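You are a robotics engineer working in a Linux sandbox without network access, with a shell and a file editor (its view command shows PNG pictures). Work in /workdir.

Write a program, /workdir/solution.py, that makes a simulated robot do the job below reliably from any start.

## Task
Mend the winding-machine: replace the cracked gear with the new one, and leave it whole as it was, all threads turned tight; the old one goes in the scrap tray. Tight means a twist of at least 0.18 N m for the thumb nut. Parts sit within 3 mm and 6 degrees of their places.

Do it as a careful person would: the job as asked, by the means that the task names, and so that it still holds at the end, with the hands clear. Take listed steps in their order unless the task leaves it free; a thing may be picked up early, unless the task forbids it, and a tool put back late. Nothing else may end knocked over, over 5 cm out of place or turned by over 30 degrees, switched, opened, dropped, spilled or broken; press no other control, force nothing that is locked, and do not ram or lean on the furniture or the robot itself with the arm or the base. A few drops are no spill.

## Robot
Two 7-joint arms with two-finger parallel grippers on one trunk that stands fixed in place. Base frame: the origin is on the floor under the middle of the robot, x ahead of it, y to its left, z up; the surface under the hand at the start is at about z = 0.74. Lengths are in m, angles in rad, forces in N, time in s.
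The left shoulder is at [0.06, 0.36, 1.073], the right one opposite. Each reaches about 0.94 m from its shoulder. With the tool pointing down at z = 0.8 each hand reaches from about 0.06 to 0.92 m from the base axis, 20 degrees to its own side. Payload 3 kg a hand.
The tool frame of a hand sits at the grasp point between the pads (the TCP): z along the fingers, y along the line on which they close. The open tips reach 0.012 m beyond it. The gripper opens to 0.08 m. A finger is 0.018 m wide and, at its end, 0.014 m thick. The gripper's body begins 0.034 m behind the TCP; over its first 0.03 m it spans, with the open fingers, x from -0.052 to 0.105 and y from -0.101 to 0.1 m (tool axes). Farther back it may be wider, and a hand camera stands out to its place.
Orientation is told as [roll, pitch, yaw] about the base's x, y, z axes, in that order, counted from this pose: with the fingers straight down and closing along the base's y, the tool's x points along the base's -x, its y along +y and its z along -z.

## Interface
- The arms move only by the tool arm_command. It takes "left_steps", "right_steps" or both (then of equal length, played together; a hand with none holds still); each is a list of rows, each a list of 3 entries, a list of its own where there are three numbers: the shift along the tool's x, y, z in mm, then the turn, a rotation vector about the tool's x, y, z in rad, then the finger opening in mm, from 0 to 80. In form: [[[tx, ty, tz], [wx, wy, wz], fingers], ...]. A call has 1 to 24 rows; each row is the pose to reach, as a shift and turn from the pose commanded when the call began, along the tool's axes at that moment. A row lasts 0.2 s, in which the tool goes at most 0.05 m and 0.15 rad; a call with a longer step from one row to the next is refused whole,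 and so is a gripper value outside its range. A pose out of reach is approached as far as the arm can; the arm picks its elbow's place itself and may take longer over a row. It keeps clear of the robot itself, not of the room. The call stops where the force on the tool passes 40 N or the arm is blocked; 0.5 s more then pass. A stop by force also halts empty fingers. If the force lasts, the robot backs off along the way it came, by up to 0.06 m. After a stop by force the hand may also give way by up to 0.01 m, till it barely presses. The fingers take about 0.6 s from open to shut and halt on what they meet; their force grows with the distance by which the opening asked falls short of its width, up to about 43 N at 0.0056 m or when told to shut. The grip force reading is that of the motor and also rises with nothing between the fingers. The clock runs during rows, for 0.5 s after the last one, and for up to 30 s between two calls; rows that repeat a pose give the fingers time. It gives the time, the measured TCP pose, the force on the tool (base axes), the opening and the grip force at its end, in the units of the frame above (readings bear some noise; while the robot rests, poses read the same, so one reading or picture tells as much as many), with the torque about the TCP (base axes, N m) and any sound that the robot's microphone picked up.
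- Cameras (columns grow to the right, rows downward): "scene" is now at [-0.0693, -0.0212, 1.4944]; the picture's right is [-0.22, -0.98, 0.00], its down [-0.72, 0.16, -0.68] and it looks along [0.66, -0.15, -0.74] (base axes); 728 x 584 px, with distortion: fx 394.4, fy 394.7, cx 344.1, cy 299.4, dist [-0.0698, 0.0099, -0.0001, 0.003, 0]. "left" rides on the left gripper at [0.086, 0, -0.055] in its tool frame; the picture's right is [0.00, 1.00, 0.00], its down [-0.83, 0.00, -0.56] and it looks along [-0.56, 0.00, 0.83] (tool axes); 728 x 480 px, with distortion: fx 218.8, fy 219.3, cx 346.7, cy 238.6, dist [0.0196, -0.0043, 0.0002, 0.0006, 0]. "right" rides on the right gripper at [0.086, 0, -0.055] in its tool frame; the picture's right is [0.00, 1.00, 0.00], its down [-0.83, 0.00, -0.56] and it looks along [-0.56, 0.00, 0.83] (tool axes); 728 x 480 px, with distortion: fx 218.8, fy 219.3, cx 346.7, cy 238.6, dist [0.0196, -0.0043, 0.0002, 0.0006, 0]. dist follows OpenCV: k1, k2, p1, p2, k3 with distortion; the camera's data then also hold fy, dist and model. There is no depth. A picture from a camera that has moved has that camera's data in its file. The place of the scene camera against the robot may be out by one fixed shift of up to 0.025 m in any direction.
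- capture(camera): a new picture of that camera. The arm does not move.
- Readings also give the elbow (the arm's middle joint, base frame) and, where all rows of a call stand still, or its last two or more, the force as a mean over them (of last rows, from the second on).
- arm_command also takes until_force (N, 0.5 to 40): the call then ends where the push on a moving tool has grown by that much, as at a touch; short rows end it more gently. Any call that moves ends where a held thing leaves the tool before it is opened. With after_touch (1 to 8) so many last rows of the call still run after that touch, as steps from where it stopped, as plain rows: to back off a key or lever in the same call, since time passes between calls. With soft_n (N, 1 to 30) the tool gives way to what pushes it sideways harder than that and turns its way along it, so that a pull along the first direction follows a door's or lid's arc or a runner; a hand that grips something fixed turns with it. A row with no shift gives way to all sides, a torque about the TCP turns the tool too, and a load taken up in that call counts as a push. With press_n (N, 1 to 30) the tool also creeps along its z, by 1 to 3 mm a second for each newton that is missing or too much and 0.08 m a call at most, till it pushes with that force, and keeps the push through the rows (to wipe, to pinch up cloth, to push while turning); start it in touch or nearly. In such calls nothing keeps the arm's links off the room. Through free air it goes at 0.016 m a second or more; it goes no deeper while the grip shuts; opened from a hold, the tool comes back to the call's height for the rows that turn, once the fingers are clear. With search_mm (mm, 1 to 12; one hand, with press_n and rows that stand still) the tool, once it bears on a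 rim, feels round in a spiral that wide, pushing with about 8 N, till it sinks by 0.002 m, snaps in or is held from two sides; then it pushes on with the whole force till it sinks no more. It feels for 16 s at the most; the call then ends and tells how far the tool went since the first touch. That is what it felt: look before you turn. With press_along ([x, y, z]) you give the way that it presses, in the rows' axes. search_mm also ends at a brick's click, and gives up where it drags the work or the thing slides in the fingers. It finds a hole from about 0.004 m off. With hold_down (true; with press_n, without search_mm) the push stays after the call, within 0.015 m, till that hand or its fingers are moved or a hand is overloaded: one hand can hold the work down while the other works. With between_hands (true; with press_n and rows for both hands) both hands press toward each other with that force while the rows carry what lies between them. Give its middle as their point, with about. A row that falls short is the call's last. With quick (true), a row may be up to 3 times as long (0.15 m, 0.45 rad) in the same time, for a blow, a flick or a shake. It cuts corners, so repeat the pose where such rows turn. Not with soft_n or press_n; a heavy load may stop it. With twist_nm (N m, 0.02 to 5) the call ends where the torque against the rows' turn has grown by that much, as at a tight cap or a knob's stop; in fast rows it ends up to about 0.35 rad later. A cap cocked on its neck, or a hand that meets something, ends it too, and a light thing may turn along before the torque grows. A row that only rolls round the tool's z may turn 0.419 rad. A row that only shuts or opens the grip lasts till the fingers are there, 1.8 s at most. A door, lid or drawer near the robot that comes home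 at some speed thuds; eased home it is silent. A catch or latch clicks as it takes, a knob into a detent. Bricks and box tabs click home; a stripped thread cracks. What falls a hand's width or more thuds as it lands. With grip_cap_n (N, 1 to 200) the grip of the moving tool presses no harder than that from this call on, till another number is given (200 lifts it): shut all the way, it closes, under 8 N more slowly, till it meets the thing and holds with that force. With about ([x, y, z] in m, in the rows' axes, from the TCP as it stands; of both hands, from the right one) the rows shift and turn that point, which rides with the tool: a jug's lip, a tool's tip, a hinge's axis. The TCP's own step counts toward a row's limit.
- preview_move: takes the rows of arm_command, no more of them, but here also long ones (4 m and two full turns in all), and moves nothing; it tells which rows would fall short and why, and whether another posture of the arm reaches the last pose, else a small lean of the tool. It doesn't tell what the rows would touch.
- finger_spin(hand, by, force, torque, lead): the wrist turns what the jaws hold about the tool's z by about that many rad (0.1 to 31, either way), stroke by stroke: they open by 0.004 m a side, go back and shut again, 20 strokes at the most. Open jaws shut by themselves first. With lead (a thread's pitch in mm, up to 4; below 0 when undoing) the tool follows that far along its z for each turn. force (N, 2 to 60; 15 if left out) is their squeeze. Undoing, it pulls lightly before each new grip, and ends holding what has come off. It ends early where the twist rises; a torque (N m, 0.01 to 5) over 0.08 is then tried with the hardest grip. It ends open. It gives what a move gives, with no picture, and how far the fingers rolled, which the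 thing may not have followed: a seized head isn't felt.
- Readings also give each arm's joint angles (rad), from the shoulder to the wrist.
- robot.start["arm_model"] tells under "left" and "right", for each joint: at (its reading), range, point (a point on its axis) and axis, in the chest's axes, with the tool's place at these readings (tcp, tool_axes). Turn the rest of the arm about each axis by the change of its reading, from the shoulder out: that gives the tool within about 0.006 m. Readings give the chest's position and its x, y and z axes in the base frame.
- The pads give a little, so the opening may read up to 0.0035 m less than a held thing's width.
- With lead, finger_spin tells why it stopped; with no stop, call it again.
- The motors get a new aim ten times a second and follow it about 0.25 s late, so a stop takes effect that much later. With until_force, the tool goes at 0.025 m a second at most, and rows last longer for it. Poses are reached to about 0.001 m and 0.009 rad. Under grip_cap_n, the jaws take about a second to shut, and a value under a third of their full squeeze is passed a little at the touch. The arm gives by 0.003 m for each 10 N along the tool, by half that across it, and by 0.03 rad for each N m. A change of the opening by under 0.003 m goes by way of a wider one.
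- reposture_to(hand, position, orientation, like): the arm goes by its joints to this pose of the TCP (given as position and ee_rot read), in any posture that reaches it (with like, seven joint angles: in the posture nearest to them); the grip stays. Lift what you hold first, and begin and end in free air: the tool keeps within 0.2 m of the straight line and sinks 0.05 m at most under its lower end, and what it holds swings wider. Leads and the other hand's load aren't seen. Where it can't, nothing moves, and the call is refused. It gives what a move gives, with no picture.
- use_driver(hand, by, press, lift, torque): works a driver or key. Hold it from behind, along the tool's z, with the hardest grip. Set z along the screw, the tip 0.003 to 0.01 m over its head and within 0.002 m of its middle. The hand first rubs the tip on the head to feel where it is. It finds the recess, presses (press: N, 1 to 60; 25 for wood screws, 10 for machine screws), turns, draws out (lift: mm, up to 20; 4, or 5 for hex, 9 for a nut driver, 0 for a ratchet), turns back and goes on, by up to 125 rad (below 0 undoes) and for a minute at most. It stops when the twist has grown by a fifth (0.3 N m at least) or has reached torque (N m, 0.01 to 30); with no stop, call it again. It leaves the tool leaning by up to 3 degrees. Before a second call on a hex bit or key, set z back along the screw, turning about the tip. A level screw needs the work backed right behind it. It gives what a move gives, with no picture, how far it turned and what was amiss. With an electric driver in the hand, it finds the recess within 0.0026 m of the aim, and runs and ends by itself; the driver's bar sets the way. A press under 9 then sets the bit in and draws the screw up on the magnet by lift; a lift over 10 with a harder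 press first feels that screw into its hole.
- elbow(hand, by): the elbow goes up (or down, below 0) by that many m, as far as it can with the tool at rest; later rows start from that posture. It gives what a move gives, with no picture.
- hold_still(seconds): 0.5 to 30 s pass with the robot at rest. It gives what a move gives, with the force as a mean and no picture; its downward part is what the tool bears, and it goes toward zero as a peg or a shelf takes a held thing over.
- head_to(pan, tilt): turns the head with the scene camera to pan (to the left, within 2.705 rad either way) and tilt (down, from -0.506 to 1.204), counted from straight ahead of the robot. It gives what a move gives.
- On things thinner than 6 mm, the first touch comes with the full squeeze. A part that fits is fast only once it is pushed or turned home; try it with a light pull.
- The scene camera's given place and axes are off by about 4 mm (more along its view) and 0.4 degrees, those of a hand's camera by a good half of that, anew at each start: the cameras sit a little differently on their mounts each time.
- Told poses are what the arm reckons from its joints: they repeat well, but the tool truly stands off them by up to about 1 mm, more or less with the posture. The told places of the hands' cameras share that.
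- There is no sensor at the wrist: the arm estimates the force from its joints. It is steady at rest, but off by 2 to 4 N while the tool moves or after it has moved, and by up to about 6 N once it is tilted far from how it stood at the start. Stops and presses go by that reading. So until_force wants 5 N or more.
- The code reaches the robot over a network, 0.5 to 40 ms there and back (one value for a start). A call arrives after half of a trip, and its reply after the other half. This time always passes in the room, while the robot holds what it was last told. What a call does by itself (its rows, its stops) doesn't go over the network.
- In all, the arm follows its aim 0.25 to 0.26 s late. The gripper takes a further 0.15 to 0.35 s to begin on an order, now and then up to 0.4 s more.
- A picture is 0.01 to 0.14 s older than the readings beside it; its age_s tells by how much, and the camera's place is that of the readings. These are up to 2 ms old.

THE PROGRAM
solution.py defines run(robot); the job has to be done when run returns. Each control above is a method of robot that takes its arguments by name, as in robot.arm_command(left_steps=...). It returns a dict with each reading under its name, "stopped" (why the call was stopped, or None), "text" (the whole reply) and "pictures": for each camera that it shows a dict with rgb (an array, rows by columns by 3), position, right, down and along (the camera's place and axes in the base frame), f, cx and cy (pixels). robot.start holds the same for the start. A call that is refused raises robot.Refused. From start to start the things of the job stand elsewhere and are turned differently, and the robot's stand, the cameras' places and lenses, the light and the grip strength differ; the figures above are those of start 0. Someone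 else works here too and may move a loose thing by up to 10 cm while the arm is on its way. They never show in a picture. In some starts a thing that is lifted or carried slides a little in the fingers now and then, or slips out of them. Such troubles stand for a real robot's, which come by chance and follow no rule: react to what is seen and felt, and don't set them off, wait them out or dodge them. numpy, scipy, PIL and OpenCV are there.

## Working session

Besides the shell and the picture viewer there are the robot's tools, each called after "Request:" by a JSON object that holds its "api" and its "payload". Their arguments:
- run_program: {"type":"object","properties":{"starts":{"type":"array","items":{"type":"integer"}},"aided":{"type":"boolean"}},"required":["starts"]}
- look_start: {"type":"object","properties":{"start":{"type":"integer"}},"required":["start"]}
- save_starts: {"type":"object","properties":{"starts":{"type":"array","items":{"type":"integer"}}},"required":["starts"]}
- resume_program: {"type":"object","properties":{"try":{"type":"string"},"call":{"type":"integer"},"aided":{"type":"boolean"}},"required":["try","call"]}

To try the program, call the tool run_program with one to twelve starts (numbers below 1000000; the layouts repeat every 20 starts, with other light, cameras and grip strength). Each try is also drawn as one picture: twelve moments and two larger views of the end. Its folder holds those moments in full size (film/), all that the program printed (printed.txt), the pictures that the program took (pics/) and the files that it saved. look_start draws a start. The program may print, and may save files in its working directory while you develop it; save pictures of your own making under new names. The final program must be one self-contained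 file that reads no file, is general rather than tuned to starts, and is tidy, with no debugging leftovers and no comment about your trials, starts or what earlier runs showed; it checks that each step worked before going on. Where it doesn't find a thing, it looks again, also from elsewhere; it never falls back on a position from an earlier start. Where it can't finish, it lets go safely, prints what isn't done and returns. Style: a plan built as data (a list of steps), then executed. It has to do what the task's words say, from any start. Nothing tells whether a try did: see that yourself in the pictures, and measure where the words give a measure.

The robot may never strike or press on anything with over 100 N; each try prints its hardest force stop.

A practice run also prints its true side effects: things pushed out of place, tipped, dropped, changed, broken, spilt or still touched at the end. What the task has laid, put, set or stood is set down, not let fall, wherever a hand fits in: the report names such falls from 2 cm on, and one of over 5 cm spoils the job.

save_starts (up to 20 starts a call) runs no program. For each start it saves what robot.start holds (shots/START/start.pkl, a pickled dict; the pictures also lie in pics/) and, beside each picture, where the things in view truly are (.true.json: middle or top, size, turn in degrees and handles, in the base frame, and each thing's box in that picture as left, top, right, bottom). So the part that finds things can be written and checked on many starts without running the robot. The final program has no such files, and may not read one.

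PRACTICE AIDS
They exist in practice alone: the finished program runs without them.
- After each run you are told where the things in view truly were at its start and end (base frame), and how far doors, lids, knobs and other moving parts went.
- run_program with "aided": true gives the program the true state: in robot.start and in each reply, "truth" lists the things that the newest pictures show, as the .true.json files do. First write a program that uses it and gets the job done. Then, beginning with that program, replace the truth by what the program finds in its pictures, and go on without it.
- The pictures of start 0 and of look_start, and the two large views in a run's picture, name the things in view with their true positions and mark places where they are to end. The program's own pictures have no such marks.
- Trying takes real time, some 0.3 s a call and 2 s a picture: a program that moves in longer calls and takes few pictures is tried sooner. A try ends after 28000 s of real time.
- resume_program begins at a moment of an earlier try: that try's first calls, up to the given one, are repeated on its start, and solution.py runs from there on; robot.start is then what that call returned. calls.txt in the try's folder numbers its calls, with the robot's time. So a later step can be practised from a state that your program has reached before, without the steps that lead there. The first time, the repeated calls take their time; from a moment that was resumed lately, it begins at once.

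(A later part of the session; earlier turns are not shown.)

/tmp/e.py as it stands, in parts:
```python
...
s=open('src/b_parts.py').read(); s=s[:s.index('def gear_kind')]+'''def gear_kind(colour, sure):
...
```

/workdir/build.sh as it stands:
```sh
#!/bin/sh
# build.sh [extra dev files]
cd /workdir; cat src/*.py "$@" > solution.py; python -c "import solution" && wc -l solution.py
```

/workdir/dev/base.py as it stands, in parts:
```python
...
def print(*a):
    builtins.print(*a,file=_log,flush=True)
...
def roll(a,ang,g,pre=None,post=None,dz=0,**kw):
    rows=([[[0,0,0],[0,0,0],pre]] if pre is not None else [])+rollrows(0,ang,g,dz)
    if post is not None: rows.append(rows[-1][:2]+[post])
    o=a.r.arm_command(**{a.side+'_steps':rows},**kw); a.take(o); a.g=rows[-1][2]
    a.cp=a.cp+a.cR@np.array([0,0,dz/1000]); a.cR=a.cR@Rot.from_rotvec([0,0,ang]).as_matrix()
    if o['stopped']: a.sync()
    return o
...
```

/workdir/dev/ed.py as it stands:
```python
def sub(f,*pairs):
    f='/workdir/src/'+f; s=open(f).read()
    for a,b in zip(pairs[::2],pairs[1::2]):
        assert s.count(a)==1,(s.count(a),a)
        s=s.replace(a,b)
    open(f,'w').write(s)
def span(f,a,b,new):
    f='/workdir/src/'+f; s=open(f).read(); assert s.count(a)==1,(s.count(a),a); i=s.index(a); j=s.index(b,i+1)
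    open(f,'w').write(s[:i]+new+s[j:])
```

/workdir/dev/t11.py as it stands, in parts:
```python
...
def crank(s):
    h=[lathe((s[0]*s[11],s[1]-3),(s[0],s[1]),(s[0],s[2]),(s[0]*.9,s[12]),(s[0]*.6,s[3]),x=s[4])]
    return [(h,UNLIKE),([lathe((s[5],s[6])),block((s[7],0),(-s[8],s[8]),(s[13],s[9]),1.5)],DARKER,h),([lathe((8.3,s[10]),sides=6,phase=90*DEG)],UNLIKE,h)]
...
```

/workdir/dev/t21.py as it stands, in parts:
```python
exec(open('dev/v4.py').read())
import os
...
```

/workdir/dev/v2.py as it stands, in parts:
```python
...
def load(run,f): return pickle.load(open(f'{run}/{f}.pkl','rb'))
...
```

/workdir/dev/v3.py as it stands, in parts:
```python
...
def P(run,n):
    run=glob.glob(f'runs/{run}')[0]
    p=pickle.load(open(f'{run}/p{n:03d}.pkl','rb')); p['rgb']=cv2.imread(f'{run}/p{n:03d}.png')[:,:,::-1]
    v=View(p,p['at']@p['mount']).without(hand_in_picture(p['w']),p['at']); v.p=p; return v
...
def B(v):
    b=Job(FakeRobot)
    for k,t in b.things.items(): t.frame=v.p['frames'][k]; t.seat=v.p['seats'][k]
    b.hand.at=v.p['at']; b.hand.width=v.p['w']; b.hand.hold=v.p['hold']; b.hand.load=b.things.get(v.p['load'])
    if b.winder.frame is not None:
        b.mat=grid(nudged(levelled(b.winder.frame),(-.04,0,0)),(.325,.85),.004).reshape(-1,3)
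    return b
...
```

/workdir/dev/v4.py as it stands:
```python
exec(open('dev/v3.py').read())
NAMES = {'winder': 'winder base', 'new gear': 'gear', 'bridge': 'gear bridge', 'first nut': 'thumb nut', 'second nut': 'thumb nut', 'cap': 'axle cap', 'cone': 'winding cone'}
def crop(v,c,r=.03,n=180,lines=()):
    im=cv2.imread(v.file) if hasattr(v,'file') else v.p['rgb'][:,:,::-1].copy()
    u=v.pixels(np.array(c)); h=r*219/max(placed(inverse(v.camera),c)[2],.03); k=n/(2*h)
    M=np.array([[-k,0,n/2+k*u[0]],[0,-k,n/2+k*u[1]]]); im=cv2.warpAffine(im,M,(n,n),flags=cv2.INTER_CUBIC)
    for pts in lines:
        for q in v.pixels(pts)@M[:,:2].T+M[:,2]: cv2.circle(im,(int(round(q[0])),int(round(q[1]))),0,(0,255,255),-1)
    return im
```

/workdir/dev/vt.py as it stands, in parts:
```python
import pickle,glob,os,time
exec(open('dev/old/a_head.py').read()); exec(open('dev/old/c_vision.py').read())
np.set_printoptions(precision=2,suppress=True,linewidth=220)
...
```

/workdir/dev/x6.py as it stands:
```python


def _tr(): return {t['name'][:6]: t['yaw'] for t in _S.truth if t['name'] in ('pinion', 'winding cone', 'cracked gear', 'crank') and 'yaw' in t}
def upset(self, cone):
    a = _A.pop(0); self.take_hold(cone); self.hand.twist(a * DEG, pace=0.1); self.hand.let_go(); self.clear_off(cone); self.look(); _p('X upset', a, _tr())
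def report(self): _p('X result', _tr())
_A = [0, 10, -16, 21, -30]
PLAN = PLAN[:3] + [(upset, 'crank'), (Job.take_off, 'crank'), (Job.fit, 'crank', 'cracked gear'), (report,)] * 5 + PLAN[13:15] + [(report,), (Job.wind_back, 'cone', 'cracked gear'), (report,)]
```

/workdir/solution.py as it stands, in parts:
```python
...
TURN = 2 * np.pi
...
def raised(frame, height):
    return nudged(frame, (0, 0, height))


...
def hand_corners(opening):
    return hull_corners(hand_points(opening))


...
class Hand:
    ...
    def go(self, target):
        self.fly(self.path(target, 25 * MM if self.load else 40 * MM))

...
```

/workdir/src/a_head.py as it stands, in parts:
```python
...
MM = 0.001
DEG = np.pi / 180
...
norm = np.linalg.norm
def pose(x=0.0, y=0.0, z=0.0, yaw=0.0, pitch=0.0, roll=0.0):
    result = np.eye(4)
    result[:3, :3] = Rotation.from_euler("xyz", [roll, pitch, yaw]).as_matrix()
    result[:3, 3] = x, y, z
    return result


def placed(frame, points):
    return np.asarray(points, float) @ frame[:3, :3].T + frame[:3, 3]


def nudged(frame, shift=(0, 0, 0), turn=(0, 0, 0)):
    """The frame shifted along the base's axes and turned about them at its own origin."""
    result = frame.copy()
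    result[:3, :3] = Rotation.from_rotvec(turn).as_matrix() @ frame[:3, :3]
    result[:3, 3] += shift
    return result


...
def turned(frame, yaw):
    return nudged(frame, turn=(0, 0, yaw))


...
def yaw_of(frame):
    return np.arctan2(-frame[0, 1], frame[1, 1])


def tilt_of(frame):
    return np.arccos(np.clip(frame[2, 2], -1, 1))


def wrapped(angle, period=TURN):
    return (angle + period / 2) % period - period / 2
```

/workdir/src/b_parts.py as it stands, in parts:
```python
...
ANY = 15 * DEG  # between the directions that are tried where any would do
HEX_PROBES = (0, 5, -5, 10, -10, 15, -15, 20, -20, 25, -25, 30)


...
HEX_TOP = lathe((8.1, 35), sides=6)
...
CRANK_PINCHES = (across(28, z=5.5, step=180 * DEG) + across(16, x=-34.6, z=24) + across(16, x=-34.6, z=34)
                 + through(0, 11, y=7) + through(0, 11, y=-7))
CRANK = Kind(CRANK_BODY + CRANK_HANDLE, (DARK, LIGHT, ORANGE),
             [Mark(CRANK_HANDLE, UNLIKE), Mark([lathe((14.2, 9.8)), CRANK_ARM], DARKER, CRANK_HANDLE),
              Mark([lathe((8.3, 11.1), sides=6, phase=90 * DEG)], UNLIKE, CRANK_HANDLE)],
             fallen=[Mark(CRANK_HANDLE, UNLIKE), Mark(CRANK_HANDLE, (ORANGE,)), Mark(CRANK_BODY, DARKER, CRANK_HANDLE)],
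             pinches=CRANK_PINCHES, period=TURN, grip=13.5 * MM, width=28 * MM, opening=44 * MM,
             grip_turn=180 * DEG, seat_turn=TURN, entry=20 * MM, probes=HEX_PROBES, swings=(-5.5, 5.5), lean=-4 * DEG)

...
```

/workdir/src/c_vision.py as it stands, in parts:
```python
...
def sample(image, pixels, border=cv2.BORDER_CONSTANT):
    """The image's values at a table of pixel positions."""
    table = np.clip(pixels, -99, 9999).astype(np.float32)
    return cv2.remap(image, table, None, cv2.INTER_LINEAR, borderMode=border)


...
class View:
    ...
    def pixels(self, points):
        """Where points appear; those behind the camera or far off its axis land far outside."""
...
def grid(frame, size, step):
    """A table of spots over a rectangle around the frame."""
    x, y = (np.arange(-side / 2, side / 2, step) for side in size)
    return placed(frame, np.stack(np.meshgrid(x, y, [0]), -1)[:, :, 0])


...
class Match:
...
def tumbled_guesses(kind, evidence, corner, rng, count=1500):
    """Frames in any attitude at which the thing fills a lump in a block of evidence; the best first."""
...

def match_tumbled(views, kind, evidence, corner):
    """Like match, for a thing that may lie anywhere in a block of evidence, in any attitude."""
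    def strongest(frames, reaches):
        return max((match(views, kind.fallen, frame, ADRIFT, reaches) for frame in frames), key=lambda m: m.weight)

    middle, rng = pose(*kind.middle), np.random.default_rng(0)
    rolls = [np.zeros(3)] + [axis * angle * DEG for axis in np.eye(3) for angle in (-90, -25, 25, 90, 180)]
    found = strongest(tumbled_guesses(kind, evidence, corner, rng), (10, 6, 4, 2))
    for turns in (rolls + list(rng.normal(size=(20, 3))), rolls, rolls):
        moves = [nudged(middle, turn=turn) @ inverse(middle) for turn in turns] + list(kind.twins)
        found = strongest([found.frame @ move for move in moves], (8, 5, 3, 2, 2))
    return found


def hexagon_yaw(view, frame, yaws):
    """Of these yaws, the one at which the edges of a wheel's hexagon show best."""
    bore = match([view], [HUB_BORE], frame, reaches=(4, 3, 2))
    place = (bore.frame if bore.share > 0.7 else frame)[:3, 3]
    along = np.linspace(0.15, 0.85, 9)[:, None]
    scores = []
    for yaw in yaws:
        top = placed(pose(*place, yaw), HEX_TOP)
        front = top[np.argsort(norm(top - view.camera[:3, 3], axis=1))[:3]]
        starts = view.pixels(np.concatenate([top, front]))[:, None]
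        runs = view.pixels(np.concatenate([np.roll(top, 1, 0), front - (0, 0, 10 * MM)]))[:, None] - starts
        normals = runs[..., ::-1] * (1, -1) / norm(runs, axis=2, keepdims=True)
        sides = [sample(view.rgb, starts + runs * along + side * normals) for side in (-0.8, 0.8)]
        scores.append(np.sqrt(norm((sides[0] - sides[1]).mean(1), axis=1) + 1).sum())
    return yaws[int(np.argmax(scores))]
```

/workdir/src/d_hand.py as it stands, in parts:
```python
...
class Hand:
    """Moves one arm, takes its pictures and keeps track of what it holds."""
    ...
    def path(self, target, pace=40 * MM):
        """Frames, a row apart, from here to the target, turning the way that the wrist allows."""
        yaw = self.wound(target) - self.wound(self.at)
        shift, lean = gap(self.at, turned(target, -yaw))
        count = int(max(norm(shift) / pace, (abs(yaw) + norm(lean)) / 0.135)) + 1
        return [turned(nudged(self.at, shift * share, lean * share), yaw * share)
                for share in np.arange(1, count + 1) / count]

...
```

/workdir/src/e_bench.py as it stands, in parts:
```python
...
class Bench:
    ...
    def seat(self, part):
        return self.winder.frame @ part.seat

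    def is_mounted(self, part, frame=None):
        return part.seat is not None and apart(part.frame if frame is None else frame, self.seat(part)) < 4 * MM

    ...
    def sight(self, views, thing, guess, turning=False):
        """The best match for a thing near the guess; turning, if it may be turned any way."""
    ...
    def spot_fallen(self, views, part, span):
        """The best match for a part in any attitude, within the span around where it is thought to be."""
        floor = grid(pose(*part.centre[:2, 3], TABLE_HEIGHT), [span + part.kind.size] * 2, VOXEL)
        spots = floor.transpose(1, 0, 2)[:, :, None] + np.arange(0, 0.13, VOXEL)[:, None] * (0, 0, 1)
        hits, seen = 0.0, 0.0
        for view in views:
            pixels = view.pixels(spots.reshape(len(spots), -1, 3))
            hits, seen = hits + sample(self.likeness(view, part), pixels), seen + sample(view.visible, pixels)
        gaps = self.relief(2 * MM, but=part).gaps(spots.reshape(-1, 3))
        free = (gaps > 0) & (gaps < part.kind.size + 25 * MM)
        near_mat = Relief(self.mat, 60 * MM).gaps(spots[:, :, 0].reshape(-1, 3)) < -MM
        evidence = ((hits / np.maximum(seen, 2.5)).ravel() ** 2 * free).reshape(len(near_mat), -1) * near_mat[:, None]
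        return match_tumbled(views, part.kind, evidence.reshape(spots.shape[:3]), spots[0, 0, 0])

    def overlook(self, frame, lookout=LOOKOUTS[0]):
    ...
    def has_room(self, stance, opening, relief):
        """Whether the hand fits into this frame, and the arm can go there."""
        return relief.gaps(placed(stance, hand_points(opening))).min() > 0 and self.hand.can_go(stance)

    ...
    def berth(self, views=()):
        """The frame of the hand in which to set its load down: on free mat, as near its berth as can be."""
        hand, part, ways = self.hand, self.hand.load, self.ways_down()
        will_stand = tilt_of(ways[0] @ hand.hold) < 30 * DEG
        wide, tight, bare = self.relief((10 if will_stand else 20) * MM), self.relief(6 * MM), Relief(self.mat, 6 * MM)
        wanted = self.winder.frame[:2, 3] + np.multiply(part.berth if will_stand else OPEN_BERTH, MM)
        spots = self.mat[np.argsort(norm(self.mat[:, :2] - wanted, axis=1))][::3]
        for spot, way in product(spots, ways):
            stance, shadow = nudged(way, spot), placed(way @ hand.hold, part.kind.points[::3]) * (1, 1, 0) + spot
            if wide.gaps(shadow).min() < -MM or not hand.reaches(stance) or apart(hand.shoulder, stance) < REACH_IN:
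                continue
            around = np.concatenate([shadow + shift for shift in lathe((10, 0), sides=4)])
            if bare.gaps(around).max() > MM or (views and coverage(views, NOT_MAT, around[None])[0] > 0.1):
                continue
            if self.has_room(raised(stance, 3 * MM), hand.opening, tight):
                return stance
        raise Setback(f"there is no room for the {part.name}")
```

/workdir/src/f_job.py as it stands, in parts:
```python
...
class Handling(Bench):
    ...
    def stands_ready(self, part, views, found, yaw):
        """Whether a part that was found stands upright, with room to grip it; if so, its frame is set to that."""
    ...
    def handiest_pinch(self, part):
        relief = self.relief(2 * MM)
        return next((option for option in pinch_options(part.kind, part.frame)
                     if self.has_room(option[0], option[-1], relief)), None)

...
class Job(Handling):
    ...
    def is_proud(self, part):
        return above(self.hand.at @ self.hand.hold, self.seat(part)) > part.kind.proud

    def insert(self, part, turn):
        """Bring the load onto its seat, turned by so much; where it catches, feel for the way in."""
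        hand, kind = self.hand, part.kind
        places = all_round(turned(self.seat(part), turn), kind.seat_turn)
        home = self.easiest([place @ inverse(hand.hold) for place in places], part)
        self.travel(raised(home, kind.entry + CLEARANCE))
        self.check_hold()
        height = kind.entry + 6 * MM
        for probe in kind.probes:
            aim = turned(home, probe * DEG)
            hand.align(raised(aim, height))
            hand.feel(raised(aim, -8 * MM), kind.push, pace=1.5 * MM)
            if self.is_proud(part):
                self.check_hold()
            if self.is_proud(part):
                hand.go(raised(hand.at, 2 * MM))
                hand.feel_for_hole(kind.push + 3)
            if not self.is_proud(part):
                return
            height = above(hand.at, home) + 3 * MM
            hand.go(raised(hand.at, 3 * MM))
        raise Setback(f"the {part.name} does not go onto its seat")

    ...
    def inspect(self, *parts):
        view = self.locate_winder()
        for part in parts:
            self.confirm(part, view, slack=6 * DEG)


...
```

```bash
cd /workdir && awk '$1>436 && $1<830' runs/025_start186/log.txt | grep -v '^ *[0-9.]* *\. \|PIC\|> check_hold\|> look_round' | sed 's/  */ /g' | cut -c1-150 | awk '/SIGHT crank/{n++; if(n>8 && n%6) next} {print}' | head -80
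```

```text
 442.7 HELD crank w27.4 (-0.8 0.0 -13.7 y0.4 t3.9) ERR [ 0.5 -0.9 1.2] yaw -0.8 tilt 3
 442.7 > lift
 444.0 > insert crank
 447.3 INHAND crank [-0.7 -0. 0.2 3. 18.5 10.6] share 0.89 ERR [-0.3 0. -1. ] yaw -1.3 tilt 1
 452.1 INHAND crank [-0.8 0. 0.2 3.5 17.9 9.8] share 0.92 ERR [-0.9 -0.2 -1.3] yaw -1.4 tilt 1
 461.8 INHAND crank [ -1.4 -0.2 1.2 -8. -26.7 85.4] share 0.84 ERR [ 0.7 -0.4 0.7] yaw -5.3 tilt 2
 475.4 INHAND crank [-4.6 -0. 2.6 -5.8 20.1 20.6] share 0.32 ERR [ 1.3 -1.2 5.3] yaw -7.5 tilt 9
 475.4 SETBACK the crank has slid in the fingers
 475.4 > free_hand
 475.4 > lift
 477.4 > put_aside
 480.8 > set_down
 487.9 > fit crank cracked gear
 489.8 SIGHT winder (634.9 -49.6 750.7 y-0.2 t0.4) moved [-0.6 0.3 0.1] share 0.95 ERR [-0.1 0.4 -0.3] yaw -0.2 tilt 0
 489.8 SIGHT cracked gear (635.3 -20.4 768.9 y-5.8 t0.4) moved [ 0.4 -0.9 0.4] share 0.75 ERR [-0. -0.8 -0.1] yaw 20.2 tilt 0
 489.8 > take_hold crank
 492.9 SIGHT crank (493.0 99.0 751.5 y-28.3 t4.0) moved [ 3.7 -2.3 0. ] share 0.64 ERR [ 0.6 -0.4 1.5] yaw -8.3 tilt 4
 493.7 SIGHT crank (493.1 99.1 751.5 y-24.3 t4.0) moved [0.1 0.1 0. ] share 0.69 ERR [ 0.7 -0.3 1.5] yaw -4.3 tilt 4
 499.0 HELD crank w27.4 (-0.1 0.0 -13.1 y-0.0 t4.1) ERR [ 0.7 -0.2 1.6] yaw -5.3 tilt 3
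 499.0 > lift
 500.4 > insert crank
 503.7 INHAND crank [-1.8 -0.2 1.1 8.5 29.5 73.7] share 0.78 ERR [-0.3 0.2 -0.5] yaw -4.8 tilt 0
 508.5 INHAND crank [-0.7 -0.2 0.6 -2. 0.1 82. ] share 0.93 ERR [-1. 0.8 -0.9] yaw -4.8 tilt 0
 527.3 INHAND crank [ -0.6 -0.2 0.7 -1.1 -11.9 85.4] share 0.92 ERR [-1.3 0.3 -1.1] yaw -5.8 tilt 0
 541.1 INHAND crank [ -0.5 -0.1 0.7 -0.9 -26.9 90.6] share 0.93 ERR [-0.2 0.2 -0.2] yaw -5.8 tilt 1
 552.7 INHAND crank [ -2.8 -0.1 6.7 -3.9 -103.7 75.3] share 0.41 ERR [-0.2 -0. 1.6] yaw -6.1 tilt 4
 552.7 SETBACK the crank has slid in the fingers
 552.7 > free_hand
 552.7 > lift
 554.7 > put_aside
 554.7 SETBACK there is no room for the crank
 568.1 > fit crank cracked gear
 569.3 SIGHT winder (635.1 -49.6 750.6 y-0.2 t0.4) moved [ 0.2 0. -0.1] share 0.96 ERR [ 0.1 0.4 -0.4] yaw -0.2 tilt 0
 569.3 SIGHT cracked gear (635.6 -20.1 768.8 y5.4 t0.4) moved [ 0.5 -0.6 0.4] share 0.79 ERR [ 0.3 -0.3 -0.2] yaw 29.4 tilt 0
 569.3 > take_hold crank
 570.7 SIGHT crank (632.2 -19.5 809.2 y-14.8 t0.4) moved [-0.7 -0.3 -0. ] share 0.38 ERR [ 3.9 -1.2 27.2] yaw -13.8 tilt 28
 570.7 > search crank
 571.9 SIGHT crank (741.6 63.9 751.5 y-177.5 t4.0) moved [-7.5 0.1 -0. ] share 0.26 ERR [113.2 82.2 -30.5] yaw -176.5 tilt 28
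 571.9 SIGHT crank (740.8 -94.5 751.5 y176.6 t4.0) moved [-7.5 -2.3 -0. ] share 0.27 ERR [112.4 -76.2 -30.5] yaw 177.6 tilt 28
 571.9 SIGHT crank (753.4 83.5 751.5 y168.3 t4.0) moved [ 0.1 -0.3 -0. ] share 0.20 ERR [125. 101.8 -30.5] yaw 169.3 tilt 28
 571.9 SIGHT crank (755.0 -105.8 751.5 y-179.6 t4.0) moved [ 2.9 2.4 -0. ] share 0.32 ERR [126.6 -87.6 -30.5] yaw -178.6 tilt 28
 571.9 SIGHT crank (634.6 -19.8 792.4 y-34.6 t4.3) moved [-0.5 -0.5 0. ] share 0.41 ERR [ 6.2 -1.5 10.4] yaw -33.6 tilt 28
 571.9 SIGHT crank (635.1 -15.1 792.4 y-33.0 t4.3) moved [ 0.5 -0.3 0. ] share 0.37 ERR [ 6.7 3.2 10.4] yaw -32.0 tilt 28
 573.6 SIGHT crank (755.3 -106.1 751.5 y-178.3 t4.0) moved [3.2 2.1 0. ] share 0.31 ERR [126.9 -87.8 -30.5] yaw -177.3 tilt 28
 573.6 SIGHT crank (632.5 -19.5 792.5 y-25.8 t4.3) moved [3.1 0.2 0. ] share 0.44 ERR [ 4.1 -1.2 10.5] yaw -24.8 tilt 28
 575.7 SIGHT crank (637.7 -19.9 792.4 y-26.3 t4.3) moved [ 2.6 -0.5 0. ] share 0.55 ERR [ 9.3 -1.6 10.4] yaw -25.3 tilt 28
 575.7 SIGHT crank (637.9 -19.8 792.4 y-25.9 t4.3) moved [0.2 5. 0. ] share 0.56 ERR [ 9.5 -1.5 10.4] yaw -24.9 tilt 28
 578.3 SIGHT crank (635.4 -20.4 792.4 y-34.3 t4.3) moved [ 0.4 -0.1 -0. ] share 0.35 ERR [ 7. -2.1 10.4] yaw -33.3 tilt 28
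 582.4 SIGHT crank (736.6 362.1 751.5 y-179.8 t4.0) moved [-10.3 2.3 0. ] share 0.25 ERR [108.2 380.4 -30.5] yaw -178.8 tilt 28
 582.4 SIGHT crank (635.5 -18.8 792.4 y59.9 t4.3) moved [ 0.5 1.7 -0. ] share 0.37 ERR [ 7.1 -0.5 10.4] yaw 60.9 tilt 28
 586.5 SIGHT crank (741.9 -95.2 751.5 y178.5 t4.0) moved [-6.3 1. -0. ] share 0.28 ERR [113.5 -76.9 -30.5] yaw 179.5 tilt 28
 586.5 SIGHT crank (636.4 -19.6 792.4 y-38.3 t4.3) moved [-3.6 0.4 -0. ] share 0.35 ERR [ 8. -1.3 10.4] yaw -37.3 tilt 28
 592.8 SIGHT crank (588.4 -42.5 751.5 y-45.7 t4.0) moved [ 3.8 -3.2 -0. ] share 0.39 ERR [-40. -24.2 -30.5] yaw -44.7 tilt 28
 592.8 SIGHT crank (582.0 16.4 751.5 y59.1 t4.0) moved [ 1. -5.4 0. ] share 0.52 ERR [-46.4 34.7 -30.5] yaw 60.1 tilt 28
 599.5 SIGHT crank (752.4 151.2 751.5 y166.4 t4.0) moved [-1.3 3.4 0. ] share 0.28 ERR [124. 169.5 -30.5] yaw 167.4 tilt 28
 599.5 SIGHT crank (634.4 -21.2 792.4 y-36.6 t4.3) moved [3.1 0.6 0. ] share 0.42 ERR [ 6. -2.9 10.4] yaw -35.6 tilt 28
 602.1 SIGHT crank (633.7 -20.7 792.4 y-32.6 t4.3) moved [-1.4 -1.4 0. ] share 0.41 ERR [ 5.3 -2.4 10.4] yaw -31.6 tilt 28
 602.1 SIGHT crank (637.4 -26.4 792.4 y-31.9 t4.3) moved [ 3.7 -0.8 0. ] share 0.63 ERR [ 9. -8.2 10.4] yaw -30.9 tilt 28
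 604.9 > search crank
 606.4 SIGHT crank (634.9 -19.4 792.4 y-32.1 t4.3) moved [-0.2 -0.1 0. ] share 0.38 ERR [ 6.5 -1.1 10.4] yaw -31.1 tilt 28
 606.4 SIGHT crank (634.2 -23.1 792.4 y-32.9 t4.3) moved [-0.7 1.4 0. ] share 0.34 ERR [ 5.8 -4.8 10.4] yaw -31.9 tilt 28
 608.0 SIGHT crank (634.7 -19.7 792.5 y-35.4 t4.3) moved [ 0.2 -0.2 0. ] share 0.44 ERR [ 6.3 -1.4 10.5] yaw -34.4 tilt 28
 610.1 SIGHT crank (581.6 358.5 751.5 y-35.1 t4.0) moved [-1.4 -6.3 -0. ] share 0.25 ERR [-46.8 376.8 -30.5] yaw -34.1 tilt 28
 610.1 SIGHT crank (637.4 -18.7 792.4 y57.2 t4.3) moved [-0.7 1.1 0. ] share 0.45 ERR [ 9. -0.4 10.4] yaw 58.2 tilt 28
 612.6 SIGHT crank (757.2 -78.3 751.5 y164.2 t4.0) moved [0.9 2. 0. ] share 0.11 ERR [128.8 -60. -30.5] yaw 165.2 tilt 28
 612.6 SIGHT crank (635.2 -20.1 792.4 y-35.6 t4.3) moved [-4.6 -0.1 -0. ] share 0.35 ERR [ 6.8 -1.8 10.4] yaw -34.6 tilt 28
 616.6 SIGHT crank (743.6 361.1 751.5 y-179.8 t4.0) moved [-7.3 -2.7 -0. ] share 0.13 ERR [115.3 379.3 -30.5] yaw -178.8 tilt 28
 616.6 SIGHT crank (633.9 -15.3 792.4 y-16.4 t4.3) moved [-1.9 0.1 0. ] share 0.36 ERR [ 5.5 3. 10.4] yaw -15.4 tilt 28
 620.6 SIGHT crank (755.7 70.2 751.5 y172.8 t4.0) moved [ 2.5 -1.5 -0. ] share 0.26 ERR [127.3 88.5 -30.5] yaw 173.8 tilt 28
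 620.6 SIGHT crank (632.9 -20.2 792.4 y-32.7 t4.3) moved [ 2.8 -0. 0. ] share 0.36 ERR [ 4.5 -1.9 10.4] yaw -31.7 tilt 28
 627.0 SIGHT crank (635.1 -20.1 792.4 y-28.5 t4.3) moved [-0. -0.8 0. ] share 0.36 ERR [ 6.7 -1.8 10.4] yaw -27.5 tilt 28
 627.0 SIGHT crank (589.3 11.2 751.5 y42.9 t4.0) moved [1. 4.1 0. ] share 0.65 ERR [-39.1 29.5 -30.5] yaw 43.9 tilt 28
 627.0 SETBACK the crank leaves no room for the hand
 627.0 > free_hand
 629.8 > fit crank cracked gear
 629.8 > retrieve crank
 644.9 FALLEN crank 0.14 (634.6 -19.9 801.0 y-3.2 t27.2) share 0.77 w 0.85 CERR [0.9 0.1 0.5] truetilt 28 yaw 179.0
 667.1 FALLEN crank 0.14 (635.0 -27.8 807.9 y162.3 t123.2) share 0.35 w -0.29 CERR [-0.5 -2.2 -4.5] truetilt 28 yaw 179.0
 689.8 FALLEN crank 0.55 (354.9 -153.7 768.1 y79.7 t94.1) share 0.37 w -0.24 CERR [-245.4 -155.8 -52. ] truetilt 28 yaw 179.0
 712.9 FALLEN crank 0.14 (368.8 -119.7 744.5 y-128.4 t75.6) share 0.42 w -0.11 CERR [-228.6 -81.8 -67.1] truetilt 28 yaw 179.0
```

```bash
cd /workdir && ./build.sh && cat > dev/t22.py <<'EOF'
exec(open('dev/v4.py').read())
import os,re,inspect,solution
src=inspect.getsource(hexagon_yaw).replace('return yaws[int(np.argmax(scores))]','return np.array(scores),bore.share').replace('def hexagon_yaw','def hs'); exec(src)
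ims=[]
for r in sorted(glob.glob('runs/01[3-7]_*')+glob.glob('runs/025_*')):
    L=open(r+'/log.txt').read(); r=os.path.basename(r)
    for m in re.finditer(r'> fit crank(?:(?!> take_hold).)*?PIC (\d+) right\n[^\n]*SIGHT winder[^\n]*\n[^\n]*SIGHT (new gear|cracked gear)',L,re.S):
        v=P(r,int(m.group(1))); b=B(v); g=b.things[m.group(2)]
        f=b.sight([v],g,b.seat(g)).frame
        T=[t['yaw'] for t in v.p['truth'] if t['name']==NAMES.get(g.name,g.name)][0]
        yaws=yaw_of(f)+np.arange(6)*10*DEG; s,bs=hs(v,f,yaws); e=wrapped(yaws/DEG-T-90,60); k=abs(e).argmin()
        margin=s[k]/np.delete(s,k).max()
        print('%s:%s %.0f %.2f%s'%(r[4+5:],m.group(1),wrapped(T+90,60),margin,' BORE' if bs>.7 else ''),end=' | ')
        ims.append((margin,crop(v,placed(f,(0,0,.035)),.02,200,[placed(pose(*f[:3,3],yaws[k]),HEX_TOP)])))
ims=[i for m,i in sorted(ims,key=lambda a:a[0])]
cv2.imwrite('v/t22.png',np.vstack([np.hstack(ims[k:k+7]) for k in (0,7)]))
EOF
python dev/t22.py
```

```text
1653 solution.py
21:51 -1 1.00 BORE | 23:65 0 1.09 | 31:50 0 1.02 | 35:55 0 1.12 | 38:54 0 1.01 | 39:55 0 1.09 BORE | 52:63 0 1.05 | 120:50 0 1.02 | 121:50 0 0.93 BORE | 122:50 -1 1.21 | 123:51 0 0.98 BORE | 125:57 -1 1.15 | 19:58 -1 0.96 | 26:52 0 0.98 | 32:69 0 1.07 BORE | 34:71 0 1.00 | 37:57 0 1.05 | 51:56 -1 0.87 | 126:100 0 1.01 | 126:110 0 0.99 | 130:134 0 1.04 BORE | 133:153 -1 0.97 BORE | 134:132 0 0.87 BORE | 134:154 1 0.93 | 135:110 1 0.88 | 137:120 0 0.92 | 139:138 -1 1.13 | 139:148 -1 1.07 | 180:20 0 1.04 | 180:30 0 1.04 | 180:40 9 1.10 | 180:51 -11 0.98 | 180:78 19 0.95 | 180:92 -25 1.08 | 186:21 0 1.04 | 186:31 11 1.06 | 186:42 -14 0.96 | 186:53 20 1.02 | 186:67 -26 0.97 | 186:74 -26 1.01 | 186:82 -24 0.87 | 
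```

View /workdir/v/t22.png

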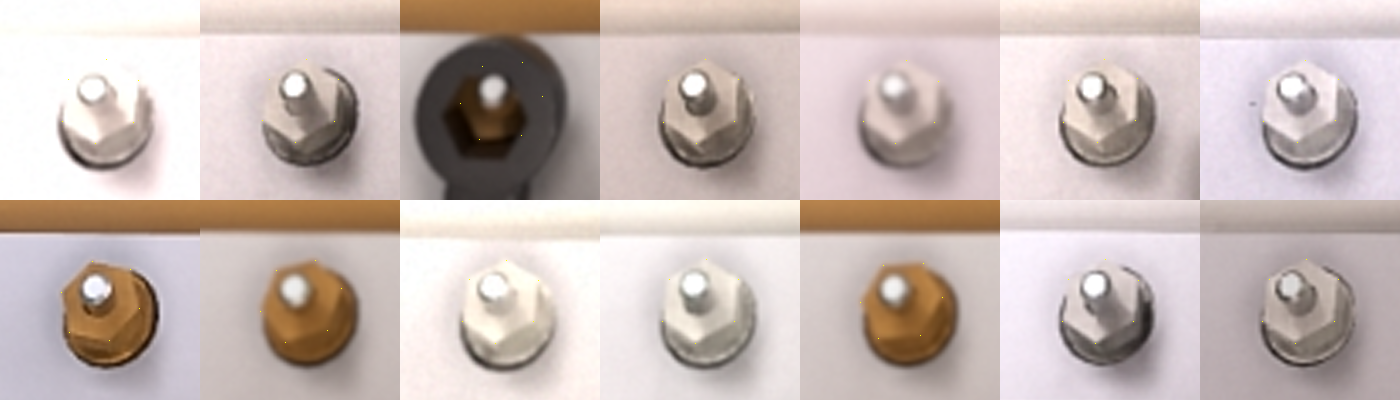

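```bash
cd /workdir && cat > dev/t22.py <<'EOF'
exec(open('dev/v4.py').read())
import os,re,inspect,solution
src=inspect.getsource(hexagon_yaw).replace('return yaws[int(np.argmax(scores))]','return np.array(scores)').replace('def hexagon_yaw','def old'); exec(src)
def new(view,frame,yaws,R=3,st=.3,w=.8):
    shifts=grid(pose(),(R*MM,R*MM),st*MM).reshape(-1,1,1,3); along=np.linspace(.15,.85,9)[:,None]; scores=[]
    for yaw in yaws:
        top=placed(pose(*frame[:3,3],yaw),HEX_TOP)
        front=top[np.argsort(norm(top-view.camera[:3,3],axis=1))[:3]]
        a,b=np.concatenate([top,front])[:,None],np.concatenate([np.roll(top,1,0),front-(0,0,10*MM)])[:,None]
        lines=view.pixels(shifts+a+(b-a)*along)
        runs=lines[:,:,-1:]-lines[:,:,:1]
        normals=runs[...,::-1]*(1,-1)/norm(runs,axis=3,keepdims=True)
        sides=[sample(view.rgb,(lines+side*normals).reshape(-1,9,2)).mean(1) for side in (-w,w)]
        scores.append(np.sqrt(norm(sides[0]-sides[1],axis=1)+1).reshape(len(shifts),-1).sum(1).max())
    return np.array(scores)
if not os.path.exists('/tmp/hex.pkl'):
  D=[]
  for r in sorted(glob.glob('runs/01[3-8]_*')+glob.glob('runs/02[05]_*')):
    L=open(r+'/log.txt').read(); r=os.path.basename(r)
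    ms=[(1,m) for m in re.finditer(r'> fit crank(?:(?!> take_hold).)*?PIC (\d+) right\n[^\n]*SIGHT winder[^\n]*\n[^\n]*SIGHT (new gear|cracked gear)',L,re.S)]
    ms+=[(0,m) for m in re.finditer(r'PIC (\d+) right\n[^\n]*SIGHT (new gear)(?:(?!PIC).)*?HELD new gear',L,re.S)]
    for mounted,m in ms:
        if (r,m.group(1))==('025_start186','82'): continue
        v=P(r,int(m.group(1))); b=B(v); g=b.things[m.group(2)]
        f=b.sight([v],g,b.seat(g) if mounted else g.frame).frame
        T=[t['yaw'] for t in v.p['truth'] if t['name']==NAMES.get(g.name,g.name)][0]
        D.append((mounted,r,int(m.group(1)),f,T))
  pickle.dump(D,open('/tmp/hex.pkl','wb'))
D=pickle.load(open('/tmp/hex.pkl','rb')); F={'old':old,'new':new,'new4':lambda *a:new(*a,R=4,st=.25),'w.5':lambda *a:new(*a,w=.5),'w1.2':lambda *a:new(*a,w=1.2)}
M={(k,m):[] for k in F for m in (0,1)}
for mounted,r,n,f,T in D:
    v=P(r,n); yaws=yaw_of(f)+np.arange(6)*10*DEG; e=wrapped(yaws/DEG-T-90,60); k=abs(e).argmin()
    for name,fn in F.items():
        s=fn(v,f,yaws); M[name,mounted].append(s[k]/np.delete(s,k).max())
for k,m in M.items(): print(k,len(m),' '.join('%.3f'%x for x in sorted(m)[:7]),'med %.2f'%np.median(m))
EOF
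python dev/t22.py
```

```text
('old', 0) 56 0.991 1.006 1.017 1.019 1.042 1.044 1.044 med 1.12
('old', 1) 43 0.873 0.874 0.878 0.911 0.916 0.931 0.935 med 1.01
('new', 0) 56 1.001 1.002 1.003 1.004 1.024 1.028 1.037 med 1.08
('new', 1) 43 0.869 0.917 0.917 0.928 0.930 0.938 0.955 med 1.03
('new4', 0) 56 0.994 0.998 1.003 1.009 1.017 1.020 1.028 med 1.09
('new4', 1) 43 0.869 0.871 0.901 0.926 0.930 0.937 0.948 med 1.02
('w.5', 0) 56 1.004 1.008 1.010 1.018 1.030 1.033 1.042 med 1.09
('w.5', 1) 43 0.883 0.918 0.926 0.929 0.933 0.962 0.964 med 1.03
('w1.2', 0) 56 0.984 0.988 1.000 1.002 1.013 1.014 1.016 med 1.06
('w1.2', 1) 43 0.847 0.899 0.902 0.918 0.918 0.945 0.946 med 1.01
```

```bash
cd /workdir && python - <<'EOF'
import glob,re,collections
C=collections.defaultdict(list)
for r in sorted(glob.glob('runs/01[3-8]_*')+glob.glob('runs/02[05]_*')):
    L=open(r+'/log.txt').read()
    for m in re.finditer(r'> insert ([a-z ]+)\n(.*?)(INSERTED|SETBACK)',L,re.S):
        C[m.group(1)].append(str(m.group(2).count('press_n'))+('x' if m.group(3)[0]=='S' else ''))
for k,v in C.items(): print(k,sorted(collections.Counter(v).items()))
EOF
awk '$1>447 && $1<476' runs/025_start186/log.txt | grep '^ *[0-9.]* *\. ' | sed 's/  */ /g; s/ q \[[^]]*\]//' | cut -c1-200
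```

```text
new gear [('0', 31), ('0x', 16), ('1', 9)]
bridge [('0', 45), ('0x', 29), ('1', 3), ('2x', 7)]
first nut [('0', 31), ('0x', 6)]
second nut [('0', 28), ('0x', 2)]
crank [('0', 29), ('0x', 4), ('1', 5), ('2x', 1), ('3x', 1), ('4', 2), ('7', 1)]
cap [('0', 29), ('0x', 2)]
cone [('0', 21), ('0x', 7), ('1', 4), ('2', 1), ('3', 1), ('4', 1), ('9', 1)]
 447.3 . r 14 [-190.7 -14.7 -60.2] -0.15 20.0 -> [637.1 -19.5 840.6] [ -0.6 3.4 -26.7] w27.4 g43 f [-1.3 1.2 -0.4] tz -0.03 
 448.1 . r 1 [-0.8 -0.7 8.6] -0.00 20.0 -> [637.4 -20.7 832.5] [ -0.7 3.7 -26.3] w27.4 g43 f [ 0.5 1. -1.2] tz -0.05 
 448.8 . r 1 [0.5 0.2 0.6] 0.01 20.0 -> [637.4 -19.6 832.6] [ -0.8 3.7 -26.7] w27.4 g42 f [-1.6 2. -1.3] tz -0.03 
 452.1 . r 24 [-2.2 -0.3 34.6] -0.00 20.0 {'until_force': 7.0} -> [637.6 -19.7 817.3] [ -0.8 3.7 -26.7] w27.4 g42 f [ 0.9 -0.7 -1. ] tz -0.05 stopped in row 14 (right hand): the force on the tool chan
 452.9 . r 1 [ 0.1 -0. -2. ] 0.00 20.0 -> [636.9 -20.3 819.2] [ -0.8 3.8 -26.7] w27.4 g43 f [-0.4 -0.6 -3. ] tz -0.11 
 457.7 . r 4 [ 0. 0. -0.] 0.00 20.0 {'press_n': 10.0, 'search_mm': 4} -> [632.8 -22.9 816.9] [ 0.1 3.1 -26.7] w27.4 g43 f [-1. 0.2 -1.4] tz -0.09 stopped in row 4 (right hand): it sank and bears again
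 458.4 . r 1 [ 0.2 0. -3. ] 0.00 20.0 -> [632.8 -22.7 820.2] [ 0.1 3.2 -26.7] w27.4 g42 f [-1.2 0.7 -0.8] tz -0.06 
 459.1 . r 1 [-2.7 4. 0.2] -0.09 20.0 -> [637.4 -21.3 818.8] [ -0.8 3.7 -21.7] w27.2 g42 f [-2. -0.1 0.9] tz 0.05 
 459.8 . r 1 [ 0.8 0.7 -1.1] -0.00 20.0 -> [636.4 -19.9 820.5] [ -0.8 3.7 -21.7] w27.2 g41 f [ 0. -0.7 -1.2] tz 0.0 
 461.8 . r 16 [-2.2 0.1 22.4] -0.00 20.0 {'until_force': 7.0} -> [637. -20.4 816.3] [ -0.6 3.2 -21.7] w27.2 g42 f [-0.8 1.2 0.2] tz 0.03 stopped in row 7 (right hand): the force on the tool changed by
 462.6 . r 1 [ 0.1 -0. -2. ] -0.00 20.0 -> [636.7 -18.9 818.2] [ -0.6 3.2 -21.7] w27.2 g41 f [-0.7 -0.4 -0.8] tz 0.0 
 471.6 . r 4 [-0. 0. -0.] 0.00 20.0 {'press_n': 10.0, 'search_mm': 4} -> [633.8 -21.5 816.4] [ 0. 3.3 -21.9] w27.2 g41 f [-1.1 2.1 1.2] tz 0.06 stopped in row 4 (right hand): it sank and bears again, 
 472.3 . r 1 [ 0.2 -0. -3. ] -0.00 20.0 -> [634.2 -21.8 819.8] [ 0. 3.3 -21.9] w27.2 g41 f [-0.1 -0.4 0.2] tz 0.01 
 473.2 . r 2 [-2.1 2.4 0.3] 0.17 20.0 -> [637.5 -20. 819.7] [ -0.7 3.6 -31.4] w27.2 g42 f [-0.2 -0.8 -0.3] tz 0.05 
 473.9 . r 1 [ 0.2 -0.5 0.3] 0.00 20.0 -> [636.5 -20.9 818.9] [ -0.8 3.6 -31.8] w27.2 g41 f [-1.4 1.1 -0.5] tz 0.01 
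 475.4 . r 14 [-1.5 1. 20.9] -0.00 20.0 {'until_force': 7.0} -> [635.8 -20.6 815.9] [ -0.8 3.6 -31.8] w27.2 g41 f [-1.4 -1.9 0.1] tz 0.01 stopped in row 5 (right hand): the force on the tool changed b
```

```bash
cd /workdir && python - <<'EOF'
import sys; sys.path.insert(0,'dev')
from ed import *
sub('f_job.py','''        for probe in kind.probes:
            aim''','''        for count, probe in enumerate(kind.probes, 1):
            aim''','''            if self.is_proud(part):
                hand.go(raised(hand.at, 2 * MM))
''','''            # Feeling round at a wrong turn strains the grip: a mere touch will do if that turn comes again.
            if self.is_proud(part) and (probe == 0 or probe not in kind.probes[count:]):
                hand.go(raised(hand.at, 2 * MM))
''')
sub('b_parts.py','HEX_PROBES = (0, 5, -5, 10, -10, 15, -15, 20, -20, 25, -25, 30)\n','',
'''             pinches=CRANK_PINCHES, period=TURN, grip=13.5 * MM, width=28 * MM, opening=44 * MM,
             grip_turn=180 * DEG, seat_turn=TURN, entry=20 * MM, probes=HEX_PROBES, swings=(-5.5, 5.5), lean=-4 * DEG)''',
'''             pinches=CRANK_PINCHES, period=TURN, twins=[pose(yaw=yaw * DEG) for yaw in (-8, 8)], grip=13.5 * MM,
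             width=28 * MM, opening=44 * MM, grip_turn=180 * DEG, seat_turn=TURN, entry=20 * MM,
             probes=(0, 10, -10, 20, -20, 30) * 2, swings=(-5.5, 5.5), lean=-4 * DEG)''',
'''probes=HEX_PROBES, swings''','''probes=(0, 5, -5, 10, -10, 15, -15, 20, -20, 25, -25, 30), swings''')
sub('c_vision.py','''def match_tumbled(views, kind, evidence, corner):
    """Like match, for a thing that may lie anywhere in a block of evidence, in any attitude."""''',
'''def match_tumbled(views, kind, evidence, corner, hints):
    """Like match, for a thing that may lie near one of the hints or anywhere in a block of evidence, anyhow."""''',
'strongest(tumbled_guesses(kind, evidence, corner, rng), (10','strongest(hints + tumbled_guesses(kind, evidence, corner, rng), (10')
sub('e_bench.py','''        return match_tumbled(views, part.kind, evidence.reshape(spots.shape[:3]), spots[0, 0, 0])
''','''        hints = [part.frame, self.seat(part), raised(self.seat(part), 10 * MM)]
        return match_tumbled(views, part.kind, evidence.reshape(spots.shape[:3]), spots[0, 0, 0], hints)
''','''            if self.has_room(raised(stance, 3 * MM), hand.opening, tight):
''','''            overhang = max(0, -placed(way, hand_corners(hand.opening))[:, 2].min())
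            if self.has_room(raised(stance, overhang + 3 * MM), hand.opening, tight):
''')
EOF
./build.sh; awk 'length>120' solution.py; cat dev/t18.py | head -30; grep -n "FALLEN\|PIC" runs/025_start186/log.txt | grep -B1 FALLEN | head -8 | cut -c1-80; grep -B1 "492.9.*SIGHT crank" runs/025_start186/log.txt | cut -c1-80
```

```text
1656 solution.py
exec(open('dev/v4.py').read())
import time,sys,os
Hand.can_go=lambda s,t: not -135<yaw_of(t)/DEG<-70
def trial(r,ns,name,span,centre=None):
    V=[P(r,n) for n in ns]; b=B(V[0]); part=b.things[name]
    T=[t for v in V for t in v.p['truth'] if t['name']==NAMES.get(name,name) and 'centre' in t]
    if not T or T[-1]['centre'][2]<.7: return
    mid=np.mean([v.p['at'][:3,3] for v in V],0) if centre is None else centre
    t=min(T[::-1],key=lambda t:round(norm(np.array(t['centre'])[:2]-mid[:2]),1) if 'nut' in name else 0)
    part.frame=pose(*mid); m=b.spot_fallen(V,part,span); part.frame=m.frame; part.astray=True
    ok=b.stands_ready(part,V,m,0); s='%s %s tilt %.0f/%d sh %.2f stands %s'%(r[4:],name,tilt_of(m.frame)/DEG,t['tilt'],m.share,ok)
    if ok: s+=' z %.1f'%(above(part.frame,b.winder.frame)*1000)
    else:
        t0=time.time(); o=b.handiest_pinch(part); k=0
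        try: d=b.way_to_drag(part); s+=' DRAG at %s y%.0f pull %s'%(np.round(gap(part.centre,d[0])[0]*1000).astype(int),yaw_of(d[0])/DEG,np.round(d[1][:2]*1000).astype(int))
        except Cornered: s+=' NO DRAG'
        if not o: print(s,'NO PINCH %.0fs'%(time.time()-t0),np.round(gap(b.winder.frame,part.centre)[0]*1000)); return
        st,w,hold,op=o
        up,c=way_down(part.kind,hold,op); h=b.hand; h.load,h.hold,h.opening,h.grasp=part,hold,op,w
        e=b.berth(); E=lambda f:np.round(Rotation.from_matrix(f[:3,:3]).as_euler('xyz')/DEG).astype(int)
        s+=' #%d w%.0f o%.0f tcp%s pick%s place%s resid %.0f at %s %.0fs'%(k,w*1000,op*1000,np.round(inverse(hold)[:3,3]*1000).astype(int),E(st),E(e),tilt_of(e@hold)/DEG,np.round((e@hold-b.winder.frame)[:3,3]*1000).astype(int),time.time()-t0)
    print(s,flush=True)
if 'real' in sys.argv:
    trial('013_start26',[28,29,30,31,32,33],'second nut',.14,[.537,.036,.76])
    trial('013_start32',[36,37,38,39,40],'bridge',.14,[.52,-.15,.76])
    trial('013_start34',[40,41,42,43],'cracked gear',.14,[.71,.15,.76])
for name in sys.argv[1:]:
    for d in sorted(glob.glob('runs/014_*')):
        r=os.path.basename(d); ns=pics(r,'X near %s'%name)
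        if len(ns)==4: trial(r,ns,name,.14)
876: 644.9        PIC 104 right
877: 644.9      FALLEN crank 0.14 (634.6 -19.9 801.0 y-3.2 t27.2) share 0.77 w 0
--
887: 667.1        PIC 108 right
888: 667.1      FALLEN crank 0.14 (635.0 -27.8 807.9 y162.3 t123.2) share 0.35 w
--
898: 689.8        PIC 112 right
899: 689.8      FALLEN crank 0.55 (354.9 -153.7 768.1 y79.7 t94.1) share 0.37 w 
 492.9      PIC 75 right
 492.9      SIGHT crank (493.0 99.0 751.5 y-28.3 t4.0) moved [ 3.7 -2.3  0. ] sh
```

```bash
cd /workdir && cat > dev/t23.py <<'EOF'
exec(open('dev/v4.py').read())
import os,re
Hand.can_go=lambda s,t: not -135<yaw_of(t)/DEG<-70
V=[P('025_start186',n) for n in range(105,109)]; b=B(V[0]); c=b.things['crank']
for d in (0,.04):
    c.frame=nudged(V[0].p['frames']['crank'],(d,d,0)); m=b.spot_fallen(V,c,.14); print(np.round(m.frame[:3,3]*1000),tilt_of(m.frame)/DEG,m.share,m.weight)
c.frame=m.frame; c.astray=True; print('stands',b.stands_ready(c,V,m,0)); o=b.handiest_pinch(c); print(o and (o[1],tilt_of(o[0])/DEG))
E=[]; tw=CRANK.twins
for r in sorted(glob.glob('runs/01[67]_*')+glob.glob('runs/025_*')):
    L=open(r+'/log.txt').read(); r=os.path.basename(r)
    for m in re.finditer(r'PIC (\d+) right\n[^\n]*SIGHT crank(?:(?!PIC).)*?HELD crank',L,re.S):
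        v=P(r,int(m.group(1))); b=B(v); c=b.things['crank']
        if b.is_mounted(c): continue
        T=[t['yaw'] for t in v.p['truth'] if t['name']=='crank'][0]; e=[]
        for d in (0,7):
          for CRANK.twins in ((),tw): e.append(wrapped(yaw_of(b.sight([v],c,turned(c.frame,d*DEG)).frame)/DEG-T-180,360))
        E.append(e)
E=abs(np.array(E)); print(len(E),np.round(E.mean(0),2),np.round(np.sort(E,0)[-4:].T,1))
EOF
python dev/t23.py
```

```text
[635. -20. 801.] 26.986800627345776 0.7716570913596935 0.8576753806107982
[636.  17. 822.] 164.96946321077493 0.3362252880102404 -0.3242254412402256
stands False
(0.028, np.float64(52.818843112619376))
35 [0.43 0.39 0.9  0.39] [[0.7 0.7 0.9 4.3]
 [0.7 0.7 0.9 1. ]
 [3.5 4.  4.  7. ]
 [0.7 0.8 0.8 1. ]]
```

```bash
cd /workdir && python - <<'EOF'
import sys; sys.path.insert(0,'dev')
from ed import *
sub('e_bench.py','hints = [part.frame, self.seat(part), raised(self.seat(part), 10 * MM)]','hints = [part.frame, self.seat(part)]')
EOF
sed -i 's/_A = \[0, 10, -16, 21, -30\]/_A = [-30, 26, -20, 33]/; s/(report,)\] \* 5/(report,)] * 4/' dev/x6.py; ./build.sh dev/log.py dev/x6.py; cp -r src dev/old/src_026
```

```text
1752 solution.py
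```

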